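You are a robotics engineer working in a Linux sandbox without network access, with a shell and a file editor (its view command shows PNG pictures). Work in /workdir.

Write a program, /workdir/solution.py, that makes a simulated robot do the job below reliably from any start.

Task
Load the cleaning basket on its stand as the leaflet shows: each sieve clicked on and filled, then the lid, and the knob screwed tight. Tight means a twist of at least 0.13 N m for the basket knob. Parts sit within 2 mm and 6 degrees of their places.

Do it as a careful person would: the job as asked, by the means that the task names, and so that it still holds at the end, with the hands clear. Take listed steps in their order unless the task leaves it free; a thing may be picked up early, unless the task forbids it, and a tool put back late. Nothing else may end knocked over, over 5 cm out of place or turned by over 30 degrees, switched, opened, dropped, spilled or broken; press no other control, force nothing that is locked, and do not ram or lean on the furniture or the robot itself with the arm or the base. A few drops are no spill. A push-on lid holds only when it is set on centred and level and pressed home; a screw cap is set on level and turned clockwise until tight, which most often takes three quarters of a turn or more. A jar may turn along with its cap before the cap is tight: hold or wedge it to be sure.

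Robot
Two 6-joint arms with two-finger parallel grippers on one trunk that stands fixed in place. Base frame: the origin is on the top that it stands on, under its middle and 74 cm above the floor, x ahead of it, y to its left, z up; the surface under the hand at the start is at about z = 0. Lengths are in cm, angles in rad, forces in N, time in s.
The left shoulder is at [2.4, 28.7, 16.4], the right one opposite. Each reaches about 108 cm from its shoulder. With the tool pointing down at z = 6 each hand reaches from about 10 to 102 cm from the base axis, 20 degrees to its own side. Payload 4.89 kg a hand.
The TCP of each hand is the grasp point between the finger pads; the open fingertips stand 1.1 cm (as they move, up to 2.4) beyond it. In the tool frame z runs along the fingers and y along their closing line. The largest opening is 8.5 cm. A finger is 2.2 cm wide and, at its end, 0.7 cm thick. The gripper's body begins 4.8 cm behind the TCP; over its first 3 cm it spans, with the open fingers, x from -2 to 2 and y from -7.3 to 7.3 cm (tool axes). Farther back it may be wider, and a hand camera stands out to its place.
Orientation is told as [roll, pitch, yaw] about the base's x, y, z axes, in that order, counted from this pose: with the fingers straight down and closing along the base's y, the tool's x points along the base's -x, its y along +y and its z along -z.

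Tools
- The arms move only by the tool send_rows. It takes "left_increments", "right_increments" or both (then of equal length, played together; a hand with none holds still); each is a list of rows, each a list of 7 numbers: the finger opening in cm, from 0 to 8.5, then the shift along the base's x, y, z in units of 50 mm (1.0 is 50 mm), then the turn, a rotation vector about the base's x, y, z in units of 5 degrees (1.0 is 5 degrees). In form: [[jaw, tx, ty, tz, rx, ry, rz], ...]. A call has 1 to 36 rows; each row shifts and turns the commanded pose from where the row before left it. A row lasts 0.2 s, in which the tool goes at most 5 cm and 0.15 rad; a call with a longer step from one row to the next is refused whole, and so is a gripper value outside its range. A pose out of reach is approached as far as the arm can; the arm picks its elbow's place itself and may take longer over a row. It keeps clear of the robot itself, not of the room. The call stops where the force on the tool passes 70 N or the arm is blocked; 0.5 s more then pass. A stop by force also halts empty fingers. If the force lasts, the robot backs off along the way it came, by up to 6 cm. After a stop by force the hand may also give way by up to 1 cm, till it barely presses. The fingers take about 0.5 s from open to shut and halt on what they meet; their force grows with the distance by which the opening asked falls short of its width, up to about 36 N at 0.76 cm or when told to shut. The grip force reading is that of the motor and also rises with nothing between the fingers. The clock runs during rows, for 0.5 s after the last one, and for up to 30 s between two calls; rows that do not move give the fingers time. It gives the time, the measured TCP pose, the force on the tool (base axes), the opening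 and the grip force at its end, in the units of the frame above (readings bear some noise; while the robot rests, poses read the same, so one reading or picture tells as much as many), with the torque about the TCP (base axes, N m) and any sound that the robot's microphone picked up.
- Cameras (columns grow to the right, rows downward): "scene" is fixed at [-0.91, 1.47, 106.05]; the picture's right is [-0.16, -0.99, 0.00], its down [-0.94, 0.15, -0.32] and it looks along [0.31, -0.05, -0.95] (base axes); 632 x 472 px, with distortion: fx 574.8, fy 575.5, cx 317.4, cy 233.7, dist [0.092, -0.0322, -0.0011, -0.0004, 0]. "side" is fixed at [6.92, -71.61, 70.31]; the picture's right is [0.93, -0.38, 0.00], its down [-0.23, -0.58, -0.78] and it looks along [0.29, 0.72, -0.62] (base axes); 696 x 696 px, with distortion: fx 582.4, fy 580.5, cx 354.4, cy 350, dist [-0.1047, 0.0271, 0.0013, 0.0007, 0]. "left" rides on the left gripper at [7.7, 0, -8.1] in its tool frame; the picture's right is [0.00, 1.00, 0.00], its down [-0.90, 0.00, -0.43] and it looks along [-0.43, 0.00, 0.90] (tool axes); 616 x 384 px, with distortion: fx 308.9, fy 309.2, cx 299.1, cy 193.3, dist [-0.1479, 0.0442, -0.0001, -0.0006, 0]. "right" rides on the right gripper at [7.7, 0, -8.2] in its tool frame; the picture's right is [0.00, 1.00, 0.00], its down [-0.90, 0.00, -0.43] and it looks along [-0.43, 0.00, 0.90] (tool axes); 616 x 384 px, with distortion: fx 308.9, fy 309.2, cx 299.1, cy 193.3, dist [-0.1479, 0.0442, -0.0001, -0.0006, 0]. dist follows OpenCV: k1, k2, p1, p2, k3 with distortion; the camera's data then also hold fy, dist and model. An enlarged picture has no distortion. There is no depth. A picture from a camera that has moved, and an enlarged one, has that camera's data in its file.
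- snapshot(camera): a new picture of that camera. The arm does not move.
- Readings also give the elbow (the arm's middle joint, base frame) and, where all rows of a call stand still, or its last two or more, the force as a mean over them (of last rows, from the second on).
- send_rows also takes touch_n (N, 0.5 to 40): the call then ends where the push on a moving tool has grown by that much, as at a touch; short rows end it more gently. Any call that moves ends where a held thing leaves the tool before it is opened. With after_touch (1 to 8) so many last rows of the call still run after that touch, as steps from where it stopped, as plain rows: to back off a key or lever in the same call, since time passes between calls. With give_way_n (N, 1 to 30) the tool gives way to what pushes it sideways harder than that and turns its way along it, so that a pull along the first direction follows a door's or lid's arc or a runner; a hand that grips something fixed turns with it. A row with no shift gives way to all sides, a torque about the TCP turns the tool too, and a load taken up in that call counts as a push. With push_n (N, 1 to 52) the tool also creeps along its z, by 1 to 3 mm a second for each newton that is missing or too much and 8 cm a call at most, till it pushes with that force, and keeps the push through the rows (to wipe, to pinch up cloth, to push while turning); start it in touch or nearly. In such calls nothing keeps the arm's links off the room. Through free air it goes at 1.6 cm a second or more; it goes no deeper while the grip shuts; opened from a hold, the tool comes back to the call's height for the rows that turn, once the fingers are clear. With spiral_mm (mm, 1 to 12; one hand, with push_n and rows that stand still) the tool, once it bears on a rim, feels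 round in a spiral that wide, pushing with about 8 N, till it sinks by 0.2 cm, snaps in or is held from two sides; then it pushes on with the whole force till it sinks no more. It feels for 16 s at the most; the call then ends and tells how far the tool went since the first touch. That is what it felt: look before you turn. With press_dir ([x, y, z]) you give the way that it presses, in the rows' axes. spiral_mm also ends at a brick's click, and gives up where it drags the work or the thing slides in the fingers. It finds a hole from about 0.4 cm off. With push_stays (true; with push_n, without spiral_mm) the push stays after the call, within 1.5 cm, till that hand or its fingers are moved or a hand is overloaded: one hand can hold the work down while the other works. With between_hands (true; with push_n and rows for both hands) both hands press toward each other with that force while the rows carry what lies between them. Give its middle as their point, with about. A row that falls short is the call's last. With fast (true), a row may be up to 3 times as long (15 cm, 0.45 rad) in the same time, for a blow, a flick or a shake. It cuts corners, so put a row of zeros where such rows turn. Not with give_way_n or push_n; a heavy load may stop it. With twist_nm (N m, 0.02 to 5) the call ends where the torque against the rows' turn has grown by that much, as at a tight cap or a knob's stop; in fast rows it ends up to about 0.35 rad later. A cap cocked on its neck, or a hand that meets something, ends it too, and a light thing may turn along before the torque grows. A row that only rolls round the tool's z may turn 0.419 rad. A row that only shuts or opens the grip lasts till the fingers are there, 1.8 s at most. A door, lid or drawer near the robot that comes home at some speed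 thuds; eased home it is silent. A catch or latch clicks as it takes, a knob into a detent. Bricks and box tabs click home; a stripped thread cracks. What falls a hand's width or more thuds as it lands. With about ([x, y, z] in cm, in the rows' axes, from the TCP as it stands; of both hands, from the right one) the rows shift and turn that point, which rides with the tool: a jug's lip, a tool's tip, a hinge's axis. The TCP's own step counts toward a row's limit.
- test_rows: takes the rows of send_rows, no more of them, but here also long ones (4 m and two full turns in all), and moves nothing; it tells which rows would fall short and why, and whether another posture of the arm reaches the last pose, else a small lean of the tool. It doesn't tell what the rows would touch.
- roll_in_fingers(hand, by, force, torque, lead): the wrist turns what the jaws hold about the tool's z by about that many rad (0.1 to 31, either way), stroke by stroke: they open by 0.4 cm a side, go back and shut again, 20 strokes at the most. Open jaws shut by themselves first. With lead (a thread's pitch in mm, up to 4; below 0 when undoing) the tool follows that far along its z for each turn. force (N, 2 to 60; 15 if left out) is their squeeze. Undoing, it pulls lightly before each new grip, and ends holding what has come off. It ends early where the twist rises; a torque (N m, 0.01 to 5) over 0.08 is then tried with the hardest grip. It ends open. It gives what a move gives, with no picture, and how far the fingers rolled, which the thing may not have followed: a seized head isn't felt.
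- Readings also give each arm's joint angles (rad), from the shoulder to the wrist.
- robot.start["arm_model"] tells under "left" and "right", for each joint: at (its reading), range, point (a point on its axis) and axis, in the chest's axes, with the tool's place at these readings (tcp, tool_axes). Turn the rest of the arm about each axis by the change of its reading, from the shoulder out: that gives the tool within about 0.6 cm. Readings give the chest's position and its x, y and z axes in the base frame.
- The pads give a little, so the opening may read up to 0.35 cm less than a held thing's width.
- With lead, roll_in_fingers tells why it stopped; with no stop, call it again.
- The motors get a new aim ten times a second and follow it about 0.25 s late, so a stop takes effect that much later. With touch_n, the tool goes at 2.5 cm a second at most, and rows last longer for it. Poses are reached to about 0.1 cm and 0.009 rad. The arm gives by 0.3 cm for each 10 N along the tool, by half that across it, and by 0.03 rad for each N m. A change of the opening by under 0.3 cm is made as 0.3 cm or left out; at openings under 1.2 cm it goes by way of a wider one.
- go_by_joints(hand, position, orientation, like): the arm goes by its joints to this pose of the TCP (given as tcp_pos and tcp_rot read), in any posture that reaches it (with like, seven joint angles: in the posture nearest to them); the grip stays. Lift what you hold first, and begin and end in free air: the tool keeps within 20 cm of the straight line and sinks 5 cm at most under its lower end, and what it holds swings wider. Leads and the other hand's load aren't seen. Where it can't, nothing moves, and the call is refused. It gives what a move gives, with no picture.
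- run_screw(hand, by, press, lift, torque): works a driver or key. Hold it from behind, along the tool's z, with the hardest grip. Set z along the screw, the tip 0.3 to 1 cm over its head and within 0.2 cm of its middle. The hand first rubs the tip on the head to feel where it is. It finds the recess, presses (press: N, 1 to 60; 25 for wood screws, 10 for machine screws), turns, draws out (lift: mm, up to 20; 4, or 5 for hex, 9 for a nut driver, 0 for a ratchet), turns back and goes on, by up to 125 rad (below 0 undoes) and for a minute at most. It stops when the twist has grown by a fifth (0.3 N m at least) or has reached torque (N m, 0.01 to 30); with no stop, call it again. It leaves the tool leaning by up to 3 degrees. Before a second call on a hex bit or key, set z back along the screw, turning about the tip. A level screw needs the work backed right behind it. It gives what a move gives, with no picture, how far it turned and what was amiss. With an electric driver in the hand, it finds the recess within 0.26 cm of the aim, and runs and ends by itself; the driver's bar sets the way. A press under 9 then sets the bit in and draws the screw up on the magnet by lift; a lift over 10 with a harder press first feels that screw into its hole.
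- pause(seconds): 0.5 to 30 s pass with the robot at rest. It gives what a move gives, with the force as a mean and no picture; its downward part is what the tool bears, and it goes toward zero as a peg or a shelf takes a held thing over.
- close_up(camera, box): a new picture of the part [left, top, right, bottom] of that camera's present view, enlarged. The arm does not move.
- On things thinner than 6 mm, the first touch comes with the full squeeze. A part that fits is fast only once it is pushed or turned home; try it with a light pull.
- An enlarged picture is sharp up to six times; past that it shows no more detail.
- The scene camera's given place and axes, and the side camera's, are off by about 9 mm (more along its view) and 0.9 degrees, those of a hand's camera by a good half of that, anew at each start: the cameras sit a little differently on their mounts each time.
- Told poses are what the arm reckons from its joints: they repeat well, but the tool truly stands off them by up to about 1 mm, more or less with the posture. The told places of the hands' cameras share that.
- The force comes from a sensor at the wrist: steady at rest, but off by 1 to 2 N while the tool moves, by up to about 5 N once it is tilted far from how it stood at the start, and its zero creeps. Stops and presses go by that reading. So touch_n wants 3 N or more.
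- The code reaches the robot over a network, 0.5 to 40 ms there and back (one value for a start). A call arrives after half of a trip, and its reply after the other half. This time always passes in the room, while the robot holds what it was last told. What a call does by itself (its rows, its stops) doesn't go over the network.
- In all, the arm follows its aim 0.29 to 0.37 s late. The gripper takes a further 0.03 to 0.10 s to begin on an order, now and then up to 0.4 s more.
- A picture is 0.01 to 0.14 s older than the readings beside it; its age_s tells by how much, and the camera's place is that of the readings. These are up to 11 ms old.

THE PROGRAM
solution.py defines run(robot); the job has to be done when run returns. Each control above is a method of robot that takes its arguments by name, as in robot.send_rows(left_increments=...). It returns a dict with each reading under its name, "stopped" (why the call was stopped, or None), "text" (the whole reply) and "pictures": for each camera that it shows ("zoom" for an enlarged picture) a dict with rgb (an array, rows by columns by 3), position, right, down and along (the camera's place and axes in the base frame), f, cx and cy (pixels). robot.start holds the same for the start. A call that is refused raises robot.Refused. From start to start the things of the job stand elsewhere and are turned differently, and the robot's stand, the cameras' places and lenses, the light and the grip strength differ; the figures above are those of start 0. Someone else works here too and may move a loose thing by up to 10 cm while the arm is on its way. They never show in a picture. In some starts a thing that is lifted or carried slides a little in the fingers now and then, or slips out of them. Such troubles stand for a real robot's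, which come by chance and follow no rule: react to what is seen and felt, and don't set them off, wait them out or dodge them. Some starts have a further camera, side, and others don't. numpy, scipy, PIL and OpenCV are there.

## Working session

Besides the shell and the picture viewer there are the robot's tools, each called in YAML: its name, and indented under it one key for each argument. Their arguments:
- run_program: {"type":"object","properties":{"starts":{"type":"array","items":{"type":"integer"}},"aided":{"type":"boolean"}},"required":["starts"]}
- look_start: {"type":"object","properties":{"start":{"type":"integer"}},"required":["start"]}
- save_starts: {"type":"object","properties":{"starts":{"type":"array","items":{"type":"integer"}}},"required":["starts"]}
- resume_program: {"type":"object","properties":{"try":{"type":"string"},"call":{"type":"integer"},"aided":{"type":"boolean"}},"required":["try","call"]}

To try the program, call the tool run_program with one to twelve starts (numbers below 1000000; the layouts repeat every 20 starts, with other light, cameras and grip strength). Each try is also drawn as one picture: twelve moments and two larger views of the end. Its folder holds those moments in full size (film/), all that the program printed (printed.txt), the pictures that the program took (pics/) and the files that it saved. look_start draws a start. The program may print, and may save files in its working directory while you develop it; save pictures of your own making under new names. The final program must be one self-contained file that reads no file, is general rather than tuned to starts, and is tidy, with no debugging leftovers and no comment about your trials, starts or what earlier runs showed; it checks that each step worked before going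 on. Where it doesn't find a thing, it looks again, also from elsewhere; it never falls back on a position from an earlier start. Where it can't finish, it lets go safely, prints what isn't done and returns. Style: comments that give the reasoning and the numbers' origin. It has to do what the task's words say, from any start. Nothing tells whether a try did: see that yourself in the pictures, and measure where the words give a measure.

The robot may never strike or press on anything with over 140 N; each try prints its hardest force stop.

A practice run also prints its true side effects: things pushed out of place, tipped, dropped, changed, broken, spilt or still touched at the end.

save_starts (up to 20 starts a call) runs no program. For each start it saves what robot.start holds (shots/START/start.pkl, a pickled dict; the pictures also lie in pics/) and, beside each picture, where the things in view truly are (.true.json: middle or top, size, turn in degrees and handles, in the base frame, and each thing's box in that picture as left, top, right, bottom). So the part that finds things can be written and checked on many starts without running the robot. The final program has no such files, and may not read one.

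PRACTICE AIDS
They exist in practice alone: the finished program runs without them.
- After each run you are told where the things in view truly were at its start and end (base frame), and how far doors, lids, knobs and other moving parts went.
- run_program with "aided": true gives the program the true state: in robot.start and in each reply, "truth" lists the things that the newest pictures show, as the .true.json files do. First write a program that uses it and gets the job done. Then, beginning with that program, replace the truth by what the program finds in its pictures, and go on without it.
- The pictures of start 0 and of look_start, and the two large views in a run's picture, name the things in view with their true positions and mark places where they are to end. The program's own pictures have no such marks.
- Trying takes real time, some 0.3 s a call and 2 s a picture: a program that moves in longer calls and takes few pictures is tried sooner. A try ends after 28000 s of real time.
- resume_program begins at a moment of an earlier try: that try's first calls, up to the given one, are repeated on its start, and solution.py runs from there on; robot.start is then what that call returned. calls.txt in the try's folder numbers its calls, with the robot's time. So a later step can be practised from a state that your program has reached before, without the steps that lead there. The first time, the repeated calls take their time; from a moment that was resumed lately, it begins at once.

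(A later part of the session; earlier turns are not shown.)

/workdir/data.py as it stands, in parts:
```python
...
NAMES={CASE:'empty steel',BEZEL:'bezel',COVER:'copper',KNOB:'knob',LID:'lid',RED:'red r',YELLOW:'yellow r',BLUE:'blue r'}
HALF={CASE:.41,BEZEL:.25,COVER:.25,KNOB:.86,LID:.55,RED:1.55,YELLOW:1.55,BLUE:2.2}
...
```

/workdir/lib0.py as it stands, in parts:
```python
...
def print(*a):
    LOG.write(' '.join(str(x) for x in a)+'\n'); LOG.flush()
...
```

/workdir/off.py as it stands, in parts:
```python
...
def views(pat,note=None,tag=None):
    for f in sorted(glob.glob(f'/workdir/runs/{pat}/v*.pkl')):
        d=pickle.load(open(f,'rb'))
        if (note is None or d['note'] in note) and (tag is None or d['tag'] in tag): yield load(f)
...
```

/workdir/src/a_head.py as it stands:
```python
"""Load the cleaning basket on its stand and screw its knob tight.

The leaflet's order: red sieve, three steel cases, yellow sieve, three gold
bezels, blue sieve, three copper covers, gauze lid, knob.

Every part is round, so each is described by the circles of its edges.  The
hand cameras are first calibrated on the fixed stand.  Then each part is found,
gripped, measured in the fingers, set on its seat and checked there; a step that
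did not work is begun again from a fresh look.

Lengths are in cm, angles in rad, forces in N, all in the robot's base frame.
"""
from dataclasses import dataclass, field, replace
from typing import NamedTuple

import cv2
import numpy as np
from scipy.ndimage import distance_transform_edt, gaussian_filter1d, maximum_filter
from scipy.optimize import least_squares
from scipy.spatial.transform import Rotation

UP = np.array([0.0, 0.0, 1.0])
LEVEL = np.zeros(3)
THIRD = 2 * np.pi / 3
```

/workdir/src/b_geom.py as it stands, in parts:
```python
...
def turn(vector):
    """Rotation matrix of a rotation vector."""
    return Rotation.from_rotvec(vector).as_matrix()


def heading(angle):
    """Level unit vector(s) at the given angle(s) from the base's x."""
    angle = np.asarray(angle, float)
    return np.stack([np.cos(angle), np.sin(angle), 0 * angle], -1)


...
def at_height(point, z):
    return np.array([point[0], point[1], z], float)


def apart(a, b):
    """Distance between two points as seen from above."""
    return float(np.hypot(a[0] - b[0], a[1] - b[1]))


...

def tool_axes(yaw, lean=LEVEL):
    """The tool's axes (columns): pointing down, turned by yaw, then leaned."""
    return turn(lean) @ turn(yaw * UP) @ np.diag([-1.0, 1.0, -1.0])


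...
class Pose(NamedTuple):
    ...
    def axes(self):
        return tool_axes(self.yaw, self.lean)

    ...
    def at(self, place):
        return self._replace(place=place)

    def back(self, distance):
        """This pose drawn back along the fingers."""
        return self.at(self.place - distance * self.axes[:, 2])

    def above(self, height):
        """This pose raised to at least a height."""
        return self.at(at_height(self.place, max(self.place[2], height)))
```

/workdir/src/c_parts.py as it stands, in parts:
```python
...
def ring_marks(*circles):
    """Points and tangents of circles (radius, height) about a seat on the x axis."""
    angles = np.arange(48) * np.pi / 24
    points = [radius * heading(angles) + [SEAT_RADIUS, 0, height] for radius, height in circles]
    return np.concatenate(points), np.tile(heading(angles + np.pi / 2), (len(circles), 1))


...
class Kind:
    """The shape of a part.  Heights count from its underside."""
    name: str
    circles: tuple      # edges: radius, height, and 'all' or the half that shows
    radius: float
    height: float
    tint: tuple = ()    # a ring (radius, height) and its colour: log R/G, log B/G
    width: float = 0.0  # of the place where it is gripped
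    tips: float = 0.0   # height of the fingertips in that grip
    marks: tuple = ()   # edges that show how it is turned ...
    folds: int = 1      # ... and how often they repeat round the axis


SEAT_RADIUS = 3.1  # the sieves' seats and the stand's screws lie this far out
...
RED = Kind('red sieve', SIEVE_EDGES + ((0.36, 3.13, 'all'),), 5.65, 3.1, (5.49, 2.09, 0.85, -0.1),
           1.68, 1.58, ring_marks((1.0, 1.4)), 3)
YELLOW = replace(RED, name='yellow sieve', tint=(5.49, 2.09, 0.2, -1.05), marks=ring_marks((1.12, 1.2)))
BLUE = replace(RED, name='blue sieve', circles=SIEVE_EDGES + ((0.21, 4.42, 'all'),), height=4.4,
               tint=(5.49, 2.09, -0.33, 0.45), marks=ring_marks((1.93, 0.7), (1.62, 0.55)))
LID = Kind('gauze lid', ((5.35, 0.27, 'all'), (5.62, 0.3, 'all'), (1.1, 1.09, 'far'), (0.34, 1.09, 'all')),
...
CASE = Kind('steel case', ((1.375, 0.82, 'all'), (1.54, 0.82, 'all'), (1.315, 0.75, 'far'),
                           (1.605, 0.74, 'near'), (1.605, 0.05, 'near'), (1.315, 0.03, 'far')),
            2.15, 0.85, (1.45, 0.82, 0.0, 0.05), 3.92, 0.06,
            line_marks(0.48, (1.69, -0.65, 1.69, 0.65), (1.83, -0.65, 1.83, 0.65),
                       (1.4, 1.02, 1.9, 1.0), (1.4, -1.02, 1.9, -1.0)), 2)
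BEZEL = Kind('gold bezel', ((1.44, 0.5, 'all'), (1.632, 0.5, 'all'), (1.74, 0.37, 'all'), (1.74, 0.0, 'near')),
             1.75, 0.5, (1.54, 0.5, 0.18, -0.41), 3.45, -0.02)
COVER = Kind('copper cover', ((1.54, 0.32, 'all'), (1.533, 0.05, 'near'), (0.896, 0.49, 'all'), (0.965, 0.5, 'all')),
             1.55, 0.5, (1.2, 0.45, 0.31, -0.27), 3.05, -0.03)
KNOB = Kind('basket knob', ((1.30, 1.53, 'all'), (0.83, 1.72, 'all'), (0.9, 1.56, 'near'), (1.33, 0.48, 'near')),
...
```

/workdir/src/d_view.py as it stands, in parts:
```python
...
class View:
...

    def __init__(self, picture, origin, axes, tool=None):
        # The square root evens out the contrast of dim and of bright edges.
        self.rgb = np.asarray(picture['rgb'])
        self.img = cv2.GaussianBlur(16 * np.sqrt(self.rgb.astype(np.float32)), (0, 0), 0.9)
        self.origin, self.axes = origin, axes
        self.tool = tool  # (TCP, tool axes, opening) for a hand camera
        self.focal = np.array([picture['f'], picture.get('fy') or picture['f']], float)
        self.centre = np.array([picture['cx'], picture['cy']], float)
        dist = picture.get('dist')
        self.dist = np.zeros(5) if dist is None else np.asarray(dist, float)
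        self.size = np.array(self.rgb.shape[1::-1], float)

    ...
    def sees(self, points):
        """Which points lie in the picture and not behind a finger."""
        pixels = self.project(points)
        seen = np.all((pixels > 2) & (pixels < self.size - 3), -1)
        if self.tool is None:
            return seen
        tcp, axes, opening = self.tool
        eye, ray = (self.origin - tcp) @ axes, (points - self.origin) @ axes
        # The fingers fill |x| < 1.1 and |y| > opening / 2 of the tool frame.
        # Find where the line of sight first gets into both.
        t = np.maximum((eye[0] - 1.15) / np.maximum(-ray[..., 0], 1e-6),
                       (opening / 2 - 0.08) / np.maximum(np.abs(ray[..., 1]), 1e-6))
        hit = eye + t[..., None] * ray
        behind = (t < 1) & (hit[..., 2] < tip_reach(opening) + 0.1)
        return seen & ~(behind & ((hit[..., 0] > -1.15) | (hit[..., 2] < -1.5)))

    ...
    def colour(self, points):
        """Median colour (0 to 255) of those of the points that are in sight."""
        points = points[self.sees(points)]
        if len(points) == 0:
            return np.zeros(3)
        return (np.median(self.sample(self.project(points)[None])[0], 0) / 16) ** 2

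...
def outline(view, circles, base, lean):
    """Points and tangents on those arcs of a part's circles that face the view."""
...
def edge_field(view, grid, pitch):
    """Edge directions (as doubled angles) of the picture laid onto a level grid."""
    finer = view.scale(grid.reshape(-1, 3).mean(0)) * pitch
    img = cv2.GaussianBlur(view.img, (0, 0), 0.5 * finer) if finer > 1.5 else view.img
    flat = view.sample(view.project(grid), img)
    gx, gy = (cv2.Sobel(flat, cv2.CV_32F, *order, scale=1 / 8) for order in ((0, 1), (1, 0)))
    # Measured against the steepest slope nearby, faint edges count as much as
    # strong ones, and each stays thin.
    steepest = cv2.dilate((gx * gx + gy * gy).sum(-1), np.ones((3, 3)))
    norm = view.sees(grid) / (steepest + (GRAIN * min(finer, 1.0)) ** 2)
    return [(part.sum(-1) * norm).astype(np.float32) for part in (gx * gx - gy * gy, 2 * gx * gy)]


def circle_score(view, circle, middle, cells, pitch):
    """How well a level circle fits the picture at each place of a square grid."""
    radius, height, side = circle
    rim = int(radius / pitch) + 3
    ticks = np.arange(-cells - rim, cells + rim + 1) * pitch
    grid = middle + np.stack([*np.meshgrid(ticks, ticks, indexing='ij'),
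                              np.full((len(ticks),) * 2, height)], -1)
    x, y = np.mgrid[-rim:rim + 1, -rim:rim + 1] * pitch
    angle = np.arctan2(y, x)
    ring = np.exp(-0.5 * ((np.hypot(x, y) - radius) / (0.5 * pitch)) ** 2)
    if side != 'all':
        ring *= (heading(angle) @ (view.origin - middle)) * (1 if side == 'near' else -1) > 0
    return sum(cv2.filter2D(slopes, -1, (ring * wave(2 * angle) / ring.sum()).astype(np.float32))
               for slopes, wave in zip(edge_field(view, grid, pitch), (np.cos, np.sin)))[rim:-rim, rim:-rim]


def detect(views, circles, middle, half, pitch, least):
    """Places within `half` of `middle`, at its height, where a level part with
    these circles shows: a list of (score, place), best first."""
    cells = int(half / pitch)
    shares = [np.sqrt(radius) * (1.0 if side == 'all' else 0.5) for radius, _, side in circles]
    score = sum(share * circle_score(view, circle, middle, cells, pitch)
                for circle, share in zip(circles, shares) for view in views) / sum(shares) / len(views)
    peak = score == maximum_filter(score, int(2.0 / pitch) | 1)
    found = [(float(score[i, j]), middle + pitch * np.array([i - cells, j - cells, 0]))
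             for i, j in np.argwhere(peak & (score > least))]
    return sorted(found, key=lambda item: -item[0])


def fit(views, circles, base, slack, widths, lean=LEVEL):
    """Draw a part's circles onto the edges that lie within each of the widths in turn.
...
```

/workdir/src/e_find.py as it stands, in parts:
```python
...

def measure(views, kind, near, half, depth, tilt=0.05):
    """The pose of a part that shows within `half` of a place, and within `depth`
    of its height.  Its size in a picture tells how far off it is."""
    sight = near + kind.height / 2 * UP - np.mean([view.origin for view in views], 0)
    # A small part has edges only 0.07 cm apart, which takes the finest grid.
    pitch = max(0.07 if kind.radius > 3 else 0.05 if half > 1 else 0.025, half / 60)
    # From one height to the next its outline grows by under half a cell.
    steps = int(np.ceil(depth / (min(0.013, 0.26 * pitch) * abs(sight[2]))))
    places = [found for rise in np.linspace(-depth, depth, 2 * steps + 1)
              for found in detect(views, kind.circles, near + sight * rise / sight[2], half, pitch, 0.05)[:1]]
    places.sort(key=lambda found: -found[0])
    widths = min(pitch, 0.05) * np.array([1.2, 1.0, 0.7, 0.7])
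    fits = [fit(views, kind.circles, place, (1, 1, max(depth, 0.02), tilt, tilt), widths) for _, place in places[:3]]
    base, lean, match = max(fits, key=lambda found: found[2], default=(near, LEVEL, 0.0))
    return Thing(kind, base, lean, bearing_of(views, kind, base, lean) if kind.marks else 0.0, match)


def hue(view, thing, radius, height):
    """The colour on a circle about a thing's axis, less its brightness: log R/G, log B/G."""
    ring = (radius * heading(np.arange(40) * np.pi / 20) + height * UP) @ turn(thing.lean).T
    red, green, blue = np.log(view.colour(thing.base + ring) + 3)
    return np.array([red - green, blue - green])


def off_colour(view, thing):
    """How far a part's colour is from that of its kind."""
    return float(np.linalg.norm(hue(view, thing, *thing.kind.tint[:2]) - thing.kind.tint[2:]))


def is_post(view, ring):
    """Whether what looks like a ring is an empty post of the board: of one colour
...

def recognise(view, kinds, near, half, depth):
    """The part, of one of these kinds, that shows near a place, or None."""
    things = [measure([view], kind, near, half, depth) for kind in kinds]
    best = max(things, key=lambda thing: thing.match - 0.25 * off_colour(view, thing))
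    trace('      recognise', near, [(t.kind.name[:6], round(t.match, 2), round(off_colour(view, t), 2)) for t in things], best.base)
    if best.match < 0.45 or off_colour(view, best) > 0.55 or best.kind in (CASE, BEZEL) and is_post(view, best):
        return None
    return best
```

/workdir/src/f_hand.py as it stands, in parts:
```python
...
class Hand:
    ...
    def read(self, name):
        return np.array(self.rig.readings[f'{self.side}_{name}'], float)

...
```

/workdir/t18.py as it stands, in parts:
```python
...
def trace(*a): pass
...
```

```bash
cd /workdir && rm -rf src_old && cp -r src src_old && python - <<'E'
def sub(f,*pairs):
    s=open(f).read()
    for a,b in pairs:
        assert s.count(a)==1,(f,a,s.count(a))
        s=s.replace(a,b)
    open(f,'w').write(s)
sub('src/a_head.py',("from scipy.ndimage","from scipy.fft import fft2, ifft2\nfrom scipy.ndimage"))
sub('src/b_geom.py',('''        return self.at(at_height(self.place, max(self.place[2], height)))
''','''        return self.at(at_height(self.place, max(self.place[2], height)))

    def clear(self, height):
        """This pose drawn back along the fingers to at least a height."""
        return self.back(max(height - self.place[2], 0) / -self.axes[2, 2])
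'''),('''def tool_axes(''','''def square(middle, cells, pitch):
    """A level grid of places, so many cells to each side of its middle."""
    return middle + pitch * np.stack(np.mgrid[-cells:cells + 1, -cells:cells + 1, :1], -1)[:, :, 0]


def tool_axes('''))
sub('src/c_parts.py',
("    folds: int = 1      # ... and how often they repeat round the axis\n","    folds: int = 1      # ... and how often they repeat round the axis\n    pegs: tuple = ()    # radius and height of a sieve's three seats\n"),
("ring_marks((1.0, 1.4)), 3)","ring_marks((1.0, 1.4)), 3, (1.2, 1.4))"),
("tint=(5.49, 2.09, 0.2, -1.05), marks=ring_marks((1.12, 1.2)))","tint=(5.49, 2.09, 0.2, -1.05),\n                 marks=ring_marks((1.12, 1.2)), pegs=(1.32, 1.2))"),
("marks=ring_marks((1.93, 0.7), (1.62, 0.55)))","marks=ring_marks((1.93, 0.7), (1.62, 0.55)), pegs=(1.93, 0.7))"),
("3.45, -0.02)","3.45, -0.18)"),("3.05, -0.03)","3.05, -0.18)"),("3.92, 0.06,","3.92, 0.0,"),
("BEZEL = Kind(","# A bezel and a cover have only 0.3 cm of upright side, so the tips reach past it.\nBEZEL = Kind("),
)
sub('src/d_view.py',
("        self.tool = tool  # (TCP, tool axes, opening) for a hand camera\n","        self.tool = tool  # TCP, tool axes and opening of the hand that carries the camera\n        self.screens = []  # middles of the sieves' floors and rims that may hide something\n"),
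("def __init__(self, picture, origin, axes, tool=None):","def __init__(self, picture, origin, axes, tool):"),
('''        """Which points lie in the picture and not behind a finger."""''','''        """Which points lie in the picture, and not behind a finger or the basket."""'''),
('''        if self.tool is None:
            return seen
''','''        for middle in self.screens:
            t = (middle[2] - points[..., 2:]) / (self.origin[2] - points[..., 2:])
            crossing = points + t * (self.origin - points)
            seen &= (t[..., 0] < 0) | (np.linalg.norm(crossing - middle, axis=-1) > RED.radius)
'''),
('''    """Edge directions (as doubled angles) of the picture laid onto a level grid."""''','''    """The edges of the picture laid onto a grid: cosine and sine of twice their angle."""'''),
('''def circle_score(view, circle, middle, cells, pitch):
    """How well a level circle fits the picture at each place of a square grid."""''','''def circle_score(view, circle, middle, tipped, cells, pitch):
    """How well a circle fits the picture at each place of a square grid in its plane."""'''),
('''    ticks = np.arange(-cells - rim, cells + rim + 1) * pitch
    grid = middle + np.stack([*np.meshgrid(ticks, ticks, indexing='ij'),
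                              np.full((len(ticks),) * 2, height)], -1)
''','''    grid = middle + square(height * UP, cells + rim, pitch) @ tipped.T
'''),
("(heading(angle) @ (view.origin - middle)) *","(heading(angle) @ ((view.origin - middle) @ tipped)) *"),
('''def detect(views, circles, middle, half, pitch, least):
    """Places within `half` of `middle`, at its height, where a level part with
    these circles shows: a list of (score, place), best first."""
    cells = int(half / pitch)''','''def detect(views, circles, middle, half, pitch, least, lean=LEVEL):
    """Places within `half` of `middle`, in one plane with it, where a part with these
    circles shows: a list of (score, place), best first."""
    cells, tipped = int(half / pitch), turn(lean)'''),
("circle_score(view, circle, middle, cells, pitch)\n                for","circle_score(view, circle, middle, tipped, cells, pitch)\n                for"),
("middle + pitch * np.array([i - cells, j - cells, 0])","middle + pitch * tipped @ [i - cells, j - cells, 0]"),
)
sub('src/e_find.py',
("def measure(views, kind, near, half, depth, tilt=0.05):","def measure(views, kind, near, half, depth, lean=LEVEL, tilt=0.1):"),
("of its height.  Its size in a picture tells how far off it is.\"\"\"","of its height and `tilt` of a lean.  Its size in a picture tells how far off it is.\"\"\""),
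("sight[2], half, pitch, 0.05)[:1]]","sight[2], half, pitch, 0.05, lean)[:1]]"),
("    fits = [fit(views, kind.circles, place, (1, 1, max(depth, 0.02), tilt, tilt), widths) for _, place in places[:3]]",
 "    fits = [fit(views, kind.circles, place, (1, 1, depth, tilt, tilt), widths, lean) for _, place in places[:3]]"),
("default=(near, LEVEL, 0.0))","default=(near, lean, 0.0))"),
('''def hue(''','''def cast(view, points, height):
    """Where the lines of sight to points cross a height, as x + iy."""
    rays = points - view.origin
    return (view.origin + rays * (height - view.origin[2]) / rays[:, 2:]) @ [1, 1j, 0]


def aslant(views, kind, middle, rise, taken):
    """The best match, at any lean up to 1 rad, for a part whose base lies within its
    radius of `middle`, up to `rise` higher, and not at one of the taken places."""
    pitch, cells, size = max(kind.circles)[0] / 18, 18, 47
    grids = np.array([square(middle + (z + kind.height / 2) * UP, size, pitch)
                      for z in np.arange(0, rise, 2 * pitch)])
    spectra = [fft2([np.dot([1, 1j], np.stack(edge_field(view, grid, pitch), 1)) for grid in grids])
               for view in views]
    inner = np.s_[:, size - cells:size + cells + 1, size - cells:size + cells + 1]
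    bases = grids[inner] - kind.height / 2 * UP
    free = np.all([np.linalg.norm(bases - place, axis=-1) > 0.7 for place in [100 * UP, *taken]], 0)
    centre, found = grids[len(grids) // 2, size, size], []
    for ring in range(6):
        for angle in np.linspace(0, 2 * np.pi, max(6 * ring, 1), endpoint=False):
            lean, total = 0.2 * ring * heading(angle), 0
            for view, spectrum in zip(views, spectra):
                # The part's outline as this view casts it onto a level grid.
                points, tangents = outline(view, kind.circles, centre, lean)
                points, ahead = (cast(view, centre + (part - kind.height / 2 * UP) @ turn(lean).T, centre[2])
                                 for part in (points, points + 0.01 * tangents))
                cell = np.round((points - centre @ [1, 1j, 0]) / pitch)
                kernel = np.zeros(spectrum.shape[1:], complex)
                np.add.at(kernel, (cell.real.astype(int), cell.imag.astype(int)),
                          -np.exp(2j * np.angle(ahead - points)) / len(points))
                total = total + spectrum * fft2(kernel).conj()
            score = ifft2(total).real[inner] * free
            base = bases.reshape(-1, 3)[score.argmax()] + kind.height / 2 * (UP - turn(lean) @ UP)
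            found.append((score.max() / len(views), base, lean))
    return max(found, key=lambda item: item[0])


def strays(views, kind, middle, rise, taken):
    """Parts of a kind that lie anyhow within about 5 cm of a place, best match first."""
    tiles = square(middle, int(3.5 / kind.radius + 0.4), 2 * max(kind.circles)[0]).reshape(-1, 3)
    found = sorted((aslant(views, kind, tile, rise, taken) for tile in tiles), key=lambda item: -item[0])
    things = []
    for score, base, lean in found[:3]:
        widths = kind.radius * np.array([0.06, 0.05, 0.04, 0.02])
        base, lean, _ = fit(views, kind.circles, base, (1, 1, 1, 0.3, 0.3), widths, lean)
        things.append(measure(views, kind, base, 0.3, 0.2, lean))
        trace('      stray', kind.name, score, things[-1].base, things[-1].lean, things[-1].match, [round(off_colour(view, things[-1]), 2) for view in views])
    return sorted((thing for thing in things if all(np.linalg.norm(thing.base - place) > 0.4 for place in taken)),
                  key=lambda thing: -thing.match)


def hue('''),
)
s=open('src/e_find.py').read()
a=s.index('def recognise(')
s=s[:a]+'''def recognise(view, kinds, near, half, depth):
    """What, of these kinds, best matches the thing near a place; None for a bare post."""
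    things = [measure([view], kind, near, half, depth, tilt=0.05) for kind in kinds]
    best = max(things, key=lambda thing: thing.match - 0.4 * off_colour(view, thing))
    trace('      recognise', near, [(t.kind.name[:6], round(t.match, 2), round(off_colour(view, t), 2)) for t in things], best.base)
    return None if best.kind in (CASE, BEZEL) and best.match > 0.35 and is_post(view, best) else best


def is_clear(views, thing, least):
    """Whether a measured part matches its kind in outline and colour.  Glare bleaches
    a colour by up to 0.5; the sieves' colours lie 0.9 and more apart."""
    return thing.match > least and min(off_colour(view, thing) for view in views) < 0.52
'''
open('src/e_find.py','w').write(s)
E
cat > t20.py <<'E'
from data import *
V=list(views('019_start1',tag=('inspect',)))
for k in (2,4,6,12,14,20,22):
    a,b=V[k*1:k+2] if k%2==0 else None
    tip=(a.tool[0]+b.tool[0])/2
    T=[t for t in a.truth if 'centre' in t and t['centre'][2]>2.5]
    for kind in (CASE,BEZEL,COVER,RED):
        c=[t for t in T if NAMES[kind] in t['name']]
        if not c or max(t['centre'][2] for t in T if any(NAMES[q] in t['name'] for q in (CASE,BEZEL,COVER,RED)))>c[0]['centre'][2]+1: continue
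        z=c[0]['centre'][2]-HALF[kind]; t0=time.time()
        r=strays([a,b],kind,np.array([30.5,0,z-.1]),2.4,[])
        print(a.f,kind.name,[t['centre'] for t in c],time.time()-t0)
E
python t20.py
```

```text
      stray red sieve 0.5149851250607995 [30.49  -0.024  2.191] [-0.004 -0.001  0.   ] 0.7948311405643211 [0.06, 0.11]
      stray red sieve 0.3035722589355412 [32.737  5.682  2.789] [-0.293  0.947  0.   ] 0.0 [0.94, 0.88]
      stray red sieve 0.24629880017438455 [29.888 -7.286  4.002] [ 0.789 -0.228  0.   ] 0.0 [0.86, 1.01]
/workdir/runs/019_start1/v070.pkl red sieve [[30.5, 0.0, 3.8]] 4.434792757034302
      stray steel case 0.3925142006946272 [35.241  0.337  3.446] [0.106 1.013 0.   ] 0.0 [0.47, 0.76]
      stray steel case 0.3908642163972541 [33.531 -0.013  2.371] [0.005 0.009 0.   ] 0.4598094267003676 [0.12, 0.08]
      stray steel case 0.3800665554083603 [35.459 -4.332  3.861] [0.115 1.001 0.   ] 0.0 [0.27, 0.24]
/workdir/runs/019_start1/v075.pkl steel case [[33.6, 0.0, 2.9]] 17.704925775527954
      stray red sieve 0.3008811009533625 [30.424 -0.06   2.241] [-0.012  0.006  0.   ] 0.6526344331700031 [0.17, 0.19]
      stray red sieve 0.21003671712665106 [35.029  0.004  2.605] [0.009 0.794 0.   ] 0.0 [0.79, 0.81]
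      stray red sieve 0.1502142979500807 [32.86  -5.106  2.392] [0.335 0.931 0.   ] 0.0 [0.17, 0.83]
/workdir/runs/019_start1/v075.pkl red sieve [[30.5, 0.0, 3.8]] 4.825560569763184
      stray steel case 0.4369429857468041 [28.829  2.596  2.426] [-0.006  0.008  0.   ] 0.7006329480339499 [0.07, 0.08]
      stray steel case 0.3796371971876154 [28.948  2.605  2.318] [ 0.072 -0.171  0.   ] 0.4514480142032399 [0.09, 0.08]
      stray steel case 0.2871832764917991 [26.041 -0.054  4.605] [ 0.094 -1.001  0.   ] 0.12347892873427448 [0.23, 0.19]
/workdir/runs/019_start1/v080.pkl steel case [[33.6, 0.0, 2.9], [28.9, 2.6, 2.9]] 21.401468992233276
      stray red sieve 0.26418914117726033 [26.209  6.508  3.036] [0.925 0.416 0.   ] 0.0 [0.84, 0.81]
      stray red sieve 0.14394762157884622 [26.131 -2.368  4.207] [-0.323 -0.956  0.   ] 0.0 [0.92, 0.89]
      stray red sieve 0.10635805036001386 [37.693 -0.445  3.204] [-0.88   0.557  0.   ] 0.0 [0.56, 0.76]
/workdir/runs/019_start1/v080.pkl red sieve [[30.5, 0.0, 3.8]] 5.187336683273315
      stray steel case 0.46414580436724584 [35.067 -0.322  3.708] [0.077 1.023 0.   ] 0.48825261733111214 [0.6, 0.71]
      stray steel case 0.45979738919106744 [28.932 -2.782  2.509] [-0.007  0.019  0.   ] 0.5722486832562614 [0.05, 0.02]
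      stray steel case 0.43526406962593606 [28.952 -2.744  2.76 ] [-0.324 -0.21   0.   ] 0.46759511162252987 [0.05, 0.06]
/workdir/runs/019_start1/v125.pkl steel case [[33.6, 0.0, 2.9], [28.9, 2.6, 2.9], [28.9, -2.8, 2.9]] 20.241543769836426
      stray red sieve 0.5060337441439434 [30.498 -0.013  2.225] [-0.001 -0.003  0.   ] 0.7939167626842654 [0.05, 0.11]
      stray red sieve 0.33336388603213635 [32.705  6.2    3.253] [-0.297  0.943  0.   ] 0.1436800287859472 [0.96, 0.96]
      stray red sieve 0.3017748912984196 [30.234 -7.82   4.358] [ 0.816 -0.246  0.   ] 0.3004115639469496 [0.93, 0.99]
/workdir/runs/019_start1/v125.pkl red sieve [[30.5, 0.0, 3.8]] 3.5168137550354004
      stray steel case 0.3892491824128588 [35.968 -0.908  4.933] [0.097 0.978 0.   ] 0.38160933678132747 [1.06, 1.1]
      stray steel case 0.3260702665364479 [28.414 -5.606  4.196] [ 0.837 -0.603  0.   ] 0.25457755818086514 [0.51, 0.16]
      stray steel case 0.314034011341937 [30.798  5.487  4.855] [-1.025 -0.026  0.   ] 0.24253722359152402 [0.28, 1.17]
/workdir/runs/019_start1/v136.pkl steel case [[33.6, 0.0, 2.9], [28.9, 2.6, 2.9], [28.9, -2.8, 2.9]] 16.778101444244385
      stray red sieve 0.5163406720113044 [30.575 -0.039  4.265] [-0.008  0.007  0.   ] 0.4721373514101781 [1.1, 1.11]
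      stray red sieve 0.2965511089371251 [30.127 -7.835  4.253] [ 0.816 -0.244  0.   ] 0.28438085396131507 [0.89, 1.01]
      stray red sieve 0.2938151418985865 [33.019  6.173  2.777] [-0.305  0.95   0.   ] 0.0 [0.96, 0.98]
/workdir/runs/019_start1/v136.pkl red sieve [[30.5, 0.0, 3.8]] 3.2273571491241455
      stray gold bezel 0.4303234984874694 [28.882  2.663  4.957] [ 0.204 -0.352  0.   ] 0.3423066199580326 [0.06, 0.05]
      stray gold bezel 0.4181938603423071 [28.826  2.626  4.742] [0.118 0.113 0.   ] 0.49819067460072197 [0.07, 0.07]
      stray gold bezel 0.2720150104389774 [25.606  1.613  4.458] [0.321 0.949 0.   ] 0.08468092242373695 [0.12, 0.04]
/workdir/runs/019_start1/v148.pkl gold bezel [[33.6, 0.0, 5.0], [28.9, 2.7, 5.0]] 14.76576542854309
      stray gold bezel 0.43667662130261975 [28.901 -2.886  4.683] [-0.071  0.101  0.   ] 0.47794892516317244 [0.08, 0.01]
      stray gold bezel 0.4036161673661695 [28.938 -2.811  4.74 ] [0.36  0.182 0.   ] 0.40180173704895794 [0.06, 0.13]
      stray gold bezel 0.2702602229056489 [25.404 -1.063  6.317] [-0.112 -1.008  0.   ] 0.0 [0.22, 0.32]
/workdir/runs/019_start1/v153.pkl gold bezel [[33.6, 0.0, 5.0], [28.9, 2.7, 5.0], [29.0, -2.8, 5.0]] 16.271925926208496
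```

```bash
cd /workdir && ls && wc -l src/*.py dev.py && cat build.sh && cat src/a_head.py src/b_geom.py src/c_parts.py
```

```text
build.sh
cal1.py
cal4.pkl
collect.py
collect2.py
collect3.py
data.py
dev.py
geo1.py
geo2.py
lib0.py
meas.py
mont.py
off.py
pics
recal.py
remount.pkl
runs
shots
show.py
solution.py
src
src_old
start0
t1.py
t10.py
t11.py
t12.py
t13.py
t14.py
t15.py
t16.py
t17.py
t18.py
t19.py
t2.py
t20.py
t3.py
t4.py
t5.py
t6.py
t7.py
t8.py
t9.py
v
   25 src/a_head.py
   80 src/b_geom.py
   82 src/c_parts.py
  191 src/d_view.py
  115 src/e_find.py
  190 src/f_hand.py
   96 src/g_bench.py
   54 src/h_grip.py
  423 src/i_job.py
   30 dev.py
 1286 total
#!/bin/bash
# dev build: sources + logging hooks
cd /workdir; cat src/[a-y]_*.py dev.py > solution.py; python -m pyflakes solution.py 2>/dev/null | head; python -c "import ast;ast.parse(open('solution.py').read())"; wc -l solution.py
"""Load the cleaning basket on its stand and screw its knob tight.

The leaflet's order: red sieve, three steel cases, yellow sieve, three gold
bezels, blue sieve, three copper covers, gauze lid, knob.

Every part is round, so each is described by the circles of its edges.  The
hand cameras are first calibrated on the fixed stand.  Then each part is found,
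gripped, measured in the fingers, set on its seat and checked there; a step that
did not work is begun again from a fresh look.

Lengths are in cm, angles in rad, forces in N, all in the robot's base frame.
"""
from dataclasses import dataclass, field, replace
from typing import NamedTuple

import cv2
import numpy as np
from scipy.fft import fft2, ifft2
from scipy.ndimage import distance_transform_edt, gaussian_filter1d, maximum_filter
from scipy.optimize import least_squares
from scipy.spatial.transform import Rotation

UP = np.array([0.0, 0.0, 1.0])
LEVEL = np.zeros(3)
THIRD = 2 * np.pi / 3


# ------------------------------------------------------------------ geometry

def turn(vector):
    """Rotation matrix of a rotation vector."""
    return Rotation.from_rotvec(vector).as_matrix()


def heading(angle):
    """Level unit vector(s) at the given angle(s) from the base's x."""
    angle = np.asarray(angle, float)
    return np.stack([np.cos(angle), np.sin(angle), 0 * angle], -1)


def wrap(angle, period=2 * np.pi):
    """The angle's equivalent that lies nearest to zero."""
    return (angle + period / 2) % period - period / 2


def at_height(point, z):
    return np.array([point[0], point[1], z], float)


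def apart(a, b):
    """Distance between two points as seen from above."""
    return float(np.hypot(a[0] - b[0], a[1] - b[1]))


def lean_of(axis):
    """The level rotation vector that tips the vertical onto the given axis."""
    side = np.cross(UP, axis)
    size = np.linalg.norm(side)
    return side * np.arctan2(size, axis[2]) / max(size, 1e-9)


def square(middle, cells, pitch):
    """A level grid of places, so many cells to each side of its middle."""
    return middle + pitch * np.stack(np.mgrid[-cells:cells + 1, -cells:cells + 1, :1], -1)[:, :, 0]


def tool_axes(yaw, lean=LEVEL):
    """The tool's axes (columns): pointing down, turned by yaw, then leaned."""
    return turn(lean) @ turn(yaw * UP) @ np.diag([-1.0, 1.0, -1.0])


def tip_reach(opening):
    """How far the fingertips stand beyond the TCP; they swing on an arc."""
    return float(np.interp(opening, [0, 2, 3, 4, 5, 6, 8.5],
                           [2.40, 2.43, 2.37, 2.26, 2.12, 1.90, 1.10]))


class Pose(NamedTuple):
    """Where the TCP is, and how the tool is turned and leaned there."""
    place: np.ndarray
    yaw: float = 0.0
    lean: np.ndarray = LEVEL

    @property
    def axes(self):
        return tool_axes(self.yaw, self.lean)

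    @property
    def leaning(self):
        return np.linalg.norm(self.lean) > 0.1

    def at(self, place):
        return self._replace(place=place)

    def back(self, distance):
        """This pose drawn back along the fingers."""
        return self.at(self.place - distance * self.axes[:, 2])

    def above(self, height):
        """This pose raised to at least a height."""
        return self.at(at_height(self.place, max(self.place[2], height)))

    def clear(self, height):
        """This pose drawn back along the fingers to at least a height."""
        return self.back(max(height - self.place[2], 0) / -self.axes[2, 2])


# --------------------------------------------------------------------- parts

def ring_marks(*circles):
    """Points and tangents of circles (radius, height) about a seat on the x axis."""
    angles = np.arange(48) * np.pi / 24
    points = [radius * heading(angles) + [SEAT_RADIUS, 0, height] for radius, height in circles]
    return np.concatenate(points), np.tile(heading(angles + np.pi / 2), (len(circles), 1))


def line_marks(height, *lines):
    """Points and tangents of level lines (x0, y0, x1, y1)."""
    ends = np.insert(np.reshape(lines, (-1, 2, 2)), 2, height, axis=2)
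    points = np.linspace(ends[:, 0], ends[:, 1], 12, axis=1)
    ways = ends[:, 1] - ends[:, 0]
    return points.reshape(-1, 3), np.repeat(ways / np.linalg.norm(ways, axis=1)[:, None], 12, 0)


@dataclass(frozen=True, eq=False)
class Kind:
    """The shape of a part.  Heights count from its underside."""
    name: str
    circles: tuple      # edges: radius, height, and 'all' or the half that shows
    radius: float
    height: float
    tint: tuple = ()    # a ring (radius, height) and its colour: log R/G, log B/G
    width: float = 0.0  # of the place where it is gripped
    tips: float = 0.0   # height of the fingertips in that grip
    marks: tuple = ()   # edges that show how it is turned ...
    folds: int = 1      # ... and how often they repeat round the axis
    pegs: tuple = ()    # radius and height of a sieve's three seats


SEAT_RADIUS = 3.1  # the sieves' seats and the stand's screws lie this far out
SIEVE_EDGES = ((5.35, 2.09, 'all'), (5.62, 2.08, 'all'), (0.84, 2.33, 'all'))

STAND = Kind('stand', ((4.2, 0.06, 'near'), (4.17, 0.87, 'far'), (4.06, 1.02, 'near'),
                       (1.37, 2.2, 'all'), (0.36, 3.0, 'all')),
             4.2, 3.0, marks=ring_marks((0.35, 1.02)), folds=3)
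# A sieve is held by its hub, with the tips above its pegs.
RED = Kind('red sieve', SIEVE_EDGES + ((0.36, 3.13, 'all'),), 5.65, 3.1, (5.49, 2.09, 0.85, -0.1),
           1.68, 1.58, ring_marks((1.0, 1.4)), 3, (1.2, 1.4))
YELLOW = replace(RED, name='yellow sieve', tint=(5.49, 2.09, 0.2, -1.05),
                 marks=ring_marks((1.12, 1.2)), pegs=(1.32, 1.2))
BLUE = replace(RED, name='blue sieve', circles=SIEVE_EDGES + ((0.21, 4.42, 'all'),), height=4.4,
               tint=(5.49, 2.09, -0.33, 0.45), marks=ring_marks((1.93, 0.7), (1.62, 0.55)), pegs=(1.93, 0.7))
LID = Kind('gauze lid', ((5.35, 0.27, 'all'), (5.62, 0.3, 'all'), (1.1, 1.09, 'far'), (0.34, 1.09, 'all')),
           5.65, 1.1, (5.49, 0.3, 0.0, 0.0), 2.2, 0.43)
# A case is held by the ends of its lugs, which squares it up with the pads.
CASE = Kind('steel case', ((1.375, 0.82, 'all'), (1.54, 0.82, 'all'), (1.315, 0.75, 'far'),
                           (1.605, 0.74, 'near'), (1.605, 0.05, 'near'), (1.315, 0.03, 'far')),
            2.15, 0.85, (1.45, 0.82, 0.0, 0.05), 3.92, 0.0,
            line_marks(0.48, (1.69, -0.65, 1.69, 0.65), (1.83, -0.65, 1.83, 0.65),
                       (1.4, 1.02, 1.9, 1.0), (1.4, -1.02, 1.9, -1.0)), 2)
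# A bezel and a cover have only 0.3 cm of upright side, so the tips reach past it.
BEZEL = Kind('gold bezel', ((1.44, 0.5, 'all'), (1.632, 0.5, 'all'), (1.74, 0.37, 'all'), (1.74, 0.0, 'near')),
             1.75, 0.5, (1.54, 0.5, 0.18, -0.41), 3.45, -0.18)
COVER = Kind('copper cover', ((1.54, 0.32, 'all'), (1.533, 0.05, 'near'), (0.896, 0.49, 'all'), (0.965, 0.5, 'all')),
             1.55, 0.5, (1.2, 0.45, 0.31, -0.27), 3.05, -0.18)
KNOB = Kind('basket knob', ((1.30, 1.53, 'all'), (0.83, 1.72, 'all'), (0.9, 1.56, 'near'), (1.33, 0.48, 'near')),
            1.35, 1.72, (1.1, 1.53, 0.18, -0.67), 2.67, 0.5)
# The small parts wait on the posts of a wooden board, each round a spigot.
POST_HEIGHT = 1.6
POSTS = [Kind('post', ((size, 0.23, 'all'), (size + 0.07, 0, 'near'), (size + 0.32, 0, 'all'),
                       (size + 0.35, -0.75, 'near')), size + 0.35, 0.23) for size in (1.14, 1.26)]
DISCS = (RED, YELLOW, BLUE, LID)
SMALL = (CASE, BEZEL, COVER, KNOB)


@dataclass(eq=False)
class Thing:
    """A part at a pose: the middle of its underside, its lean and its turn."""
    kind: Kind
    base: np.ndarray
    lean: np.ndarray = field(default_factory=LEVEL.copy)
    bearing: float = 0.0
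    match: float = 0.0  # share of its edges that the picture showed

    @property
    def tilt(self):
        return float(np.linalg.norm(self.lean))
```

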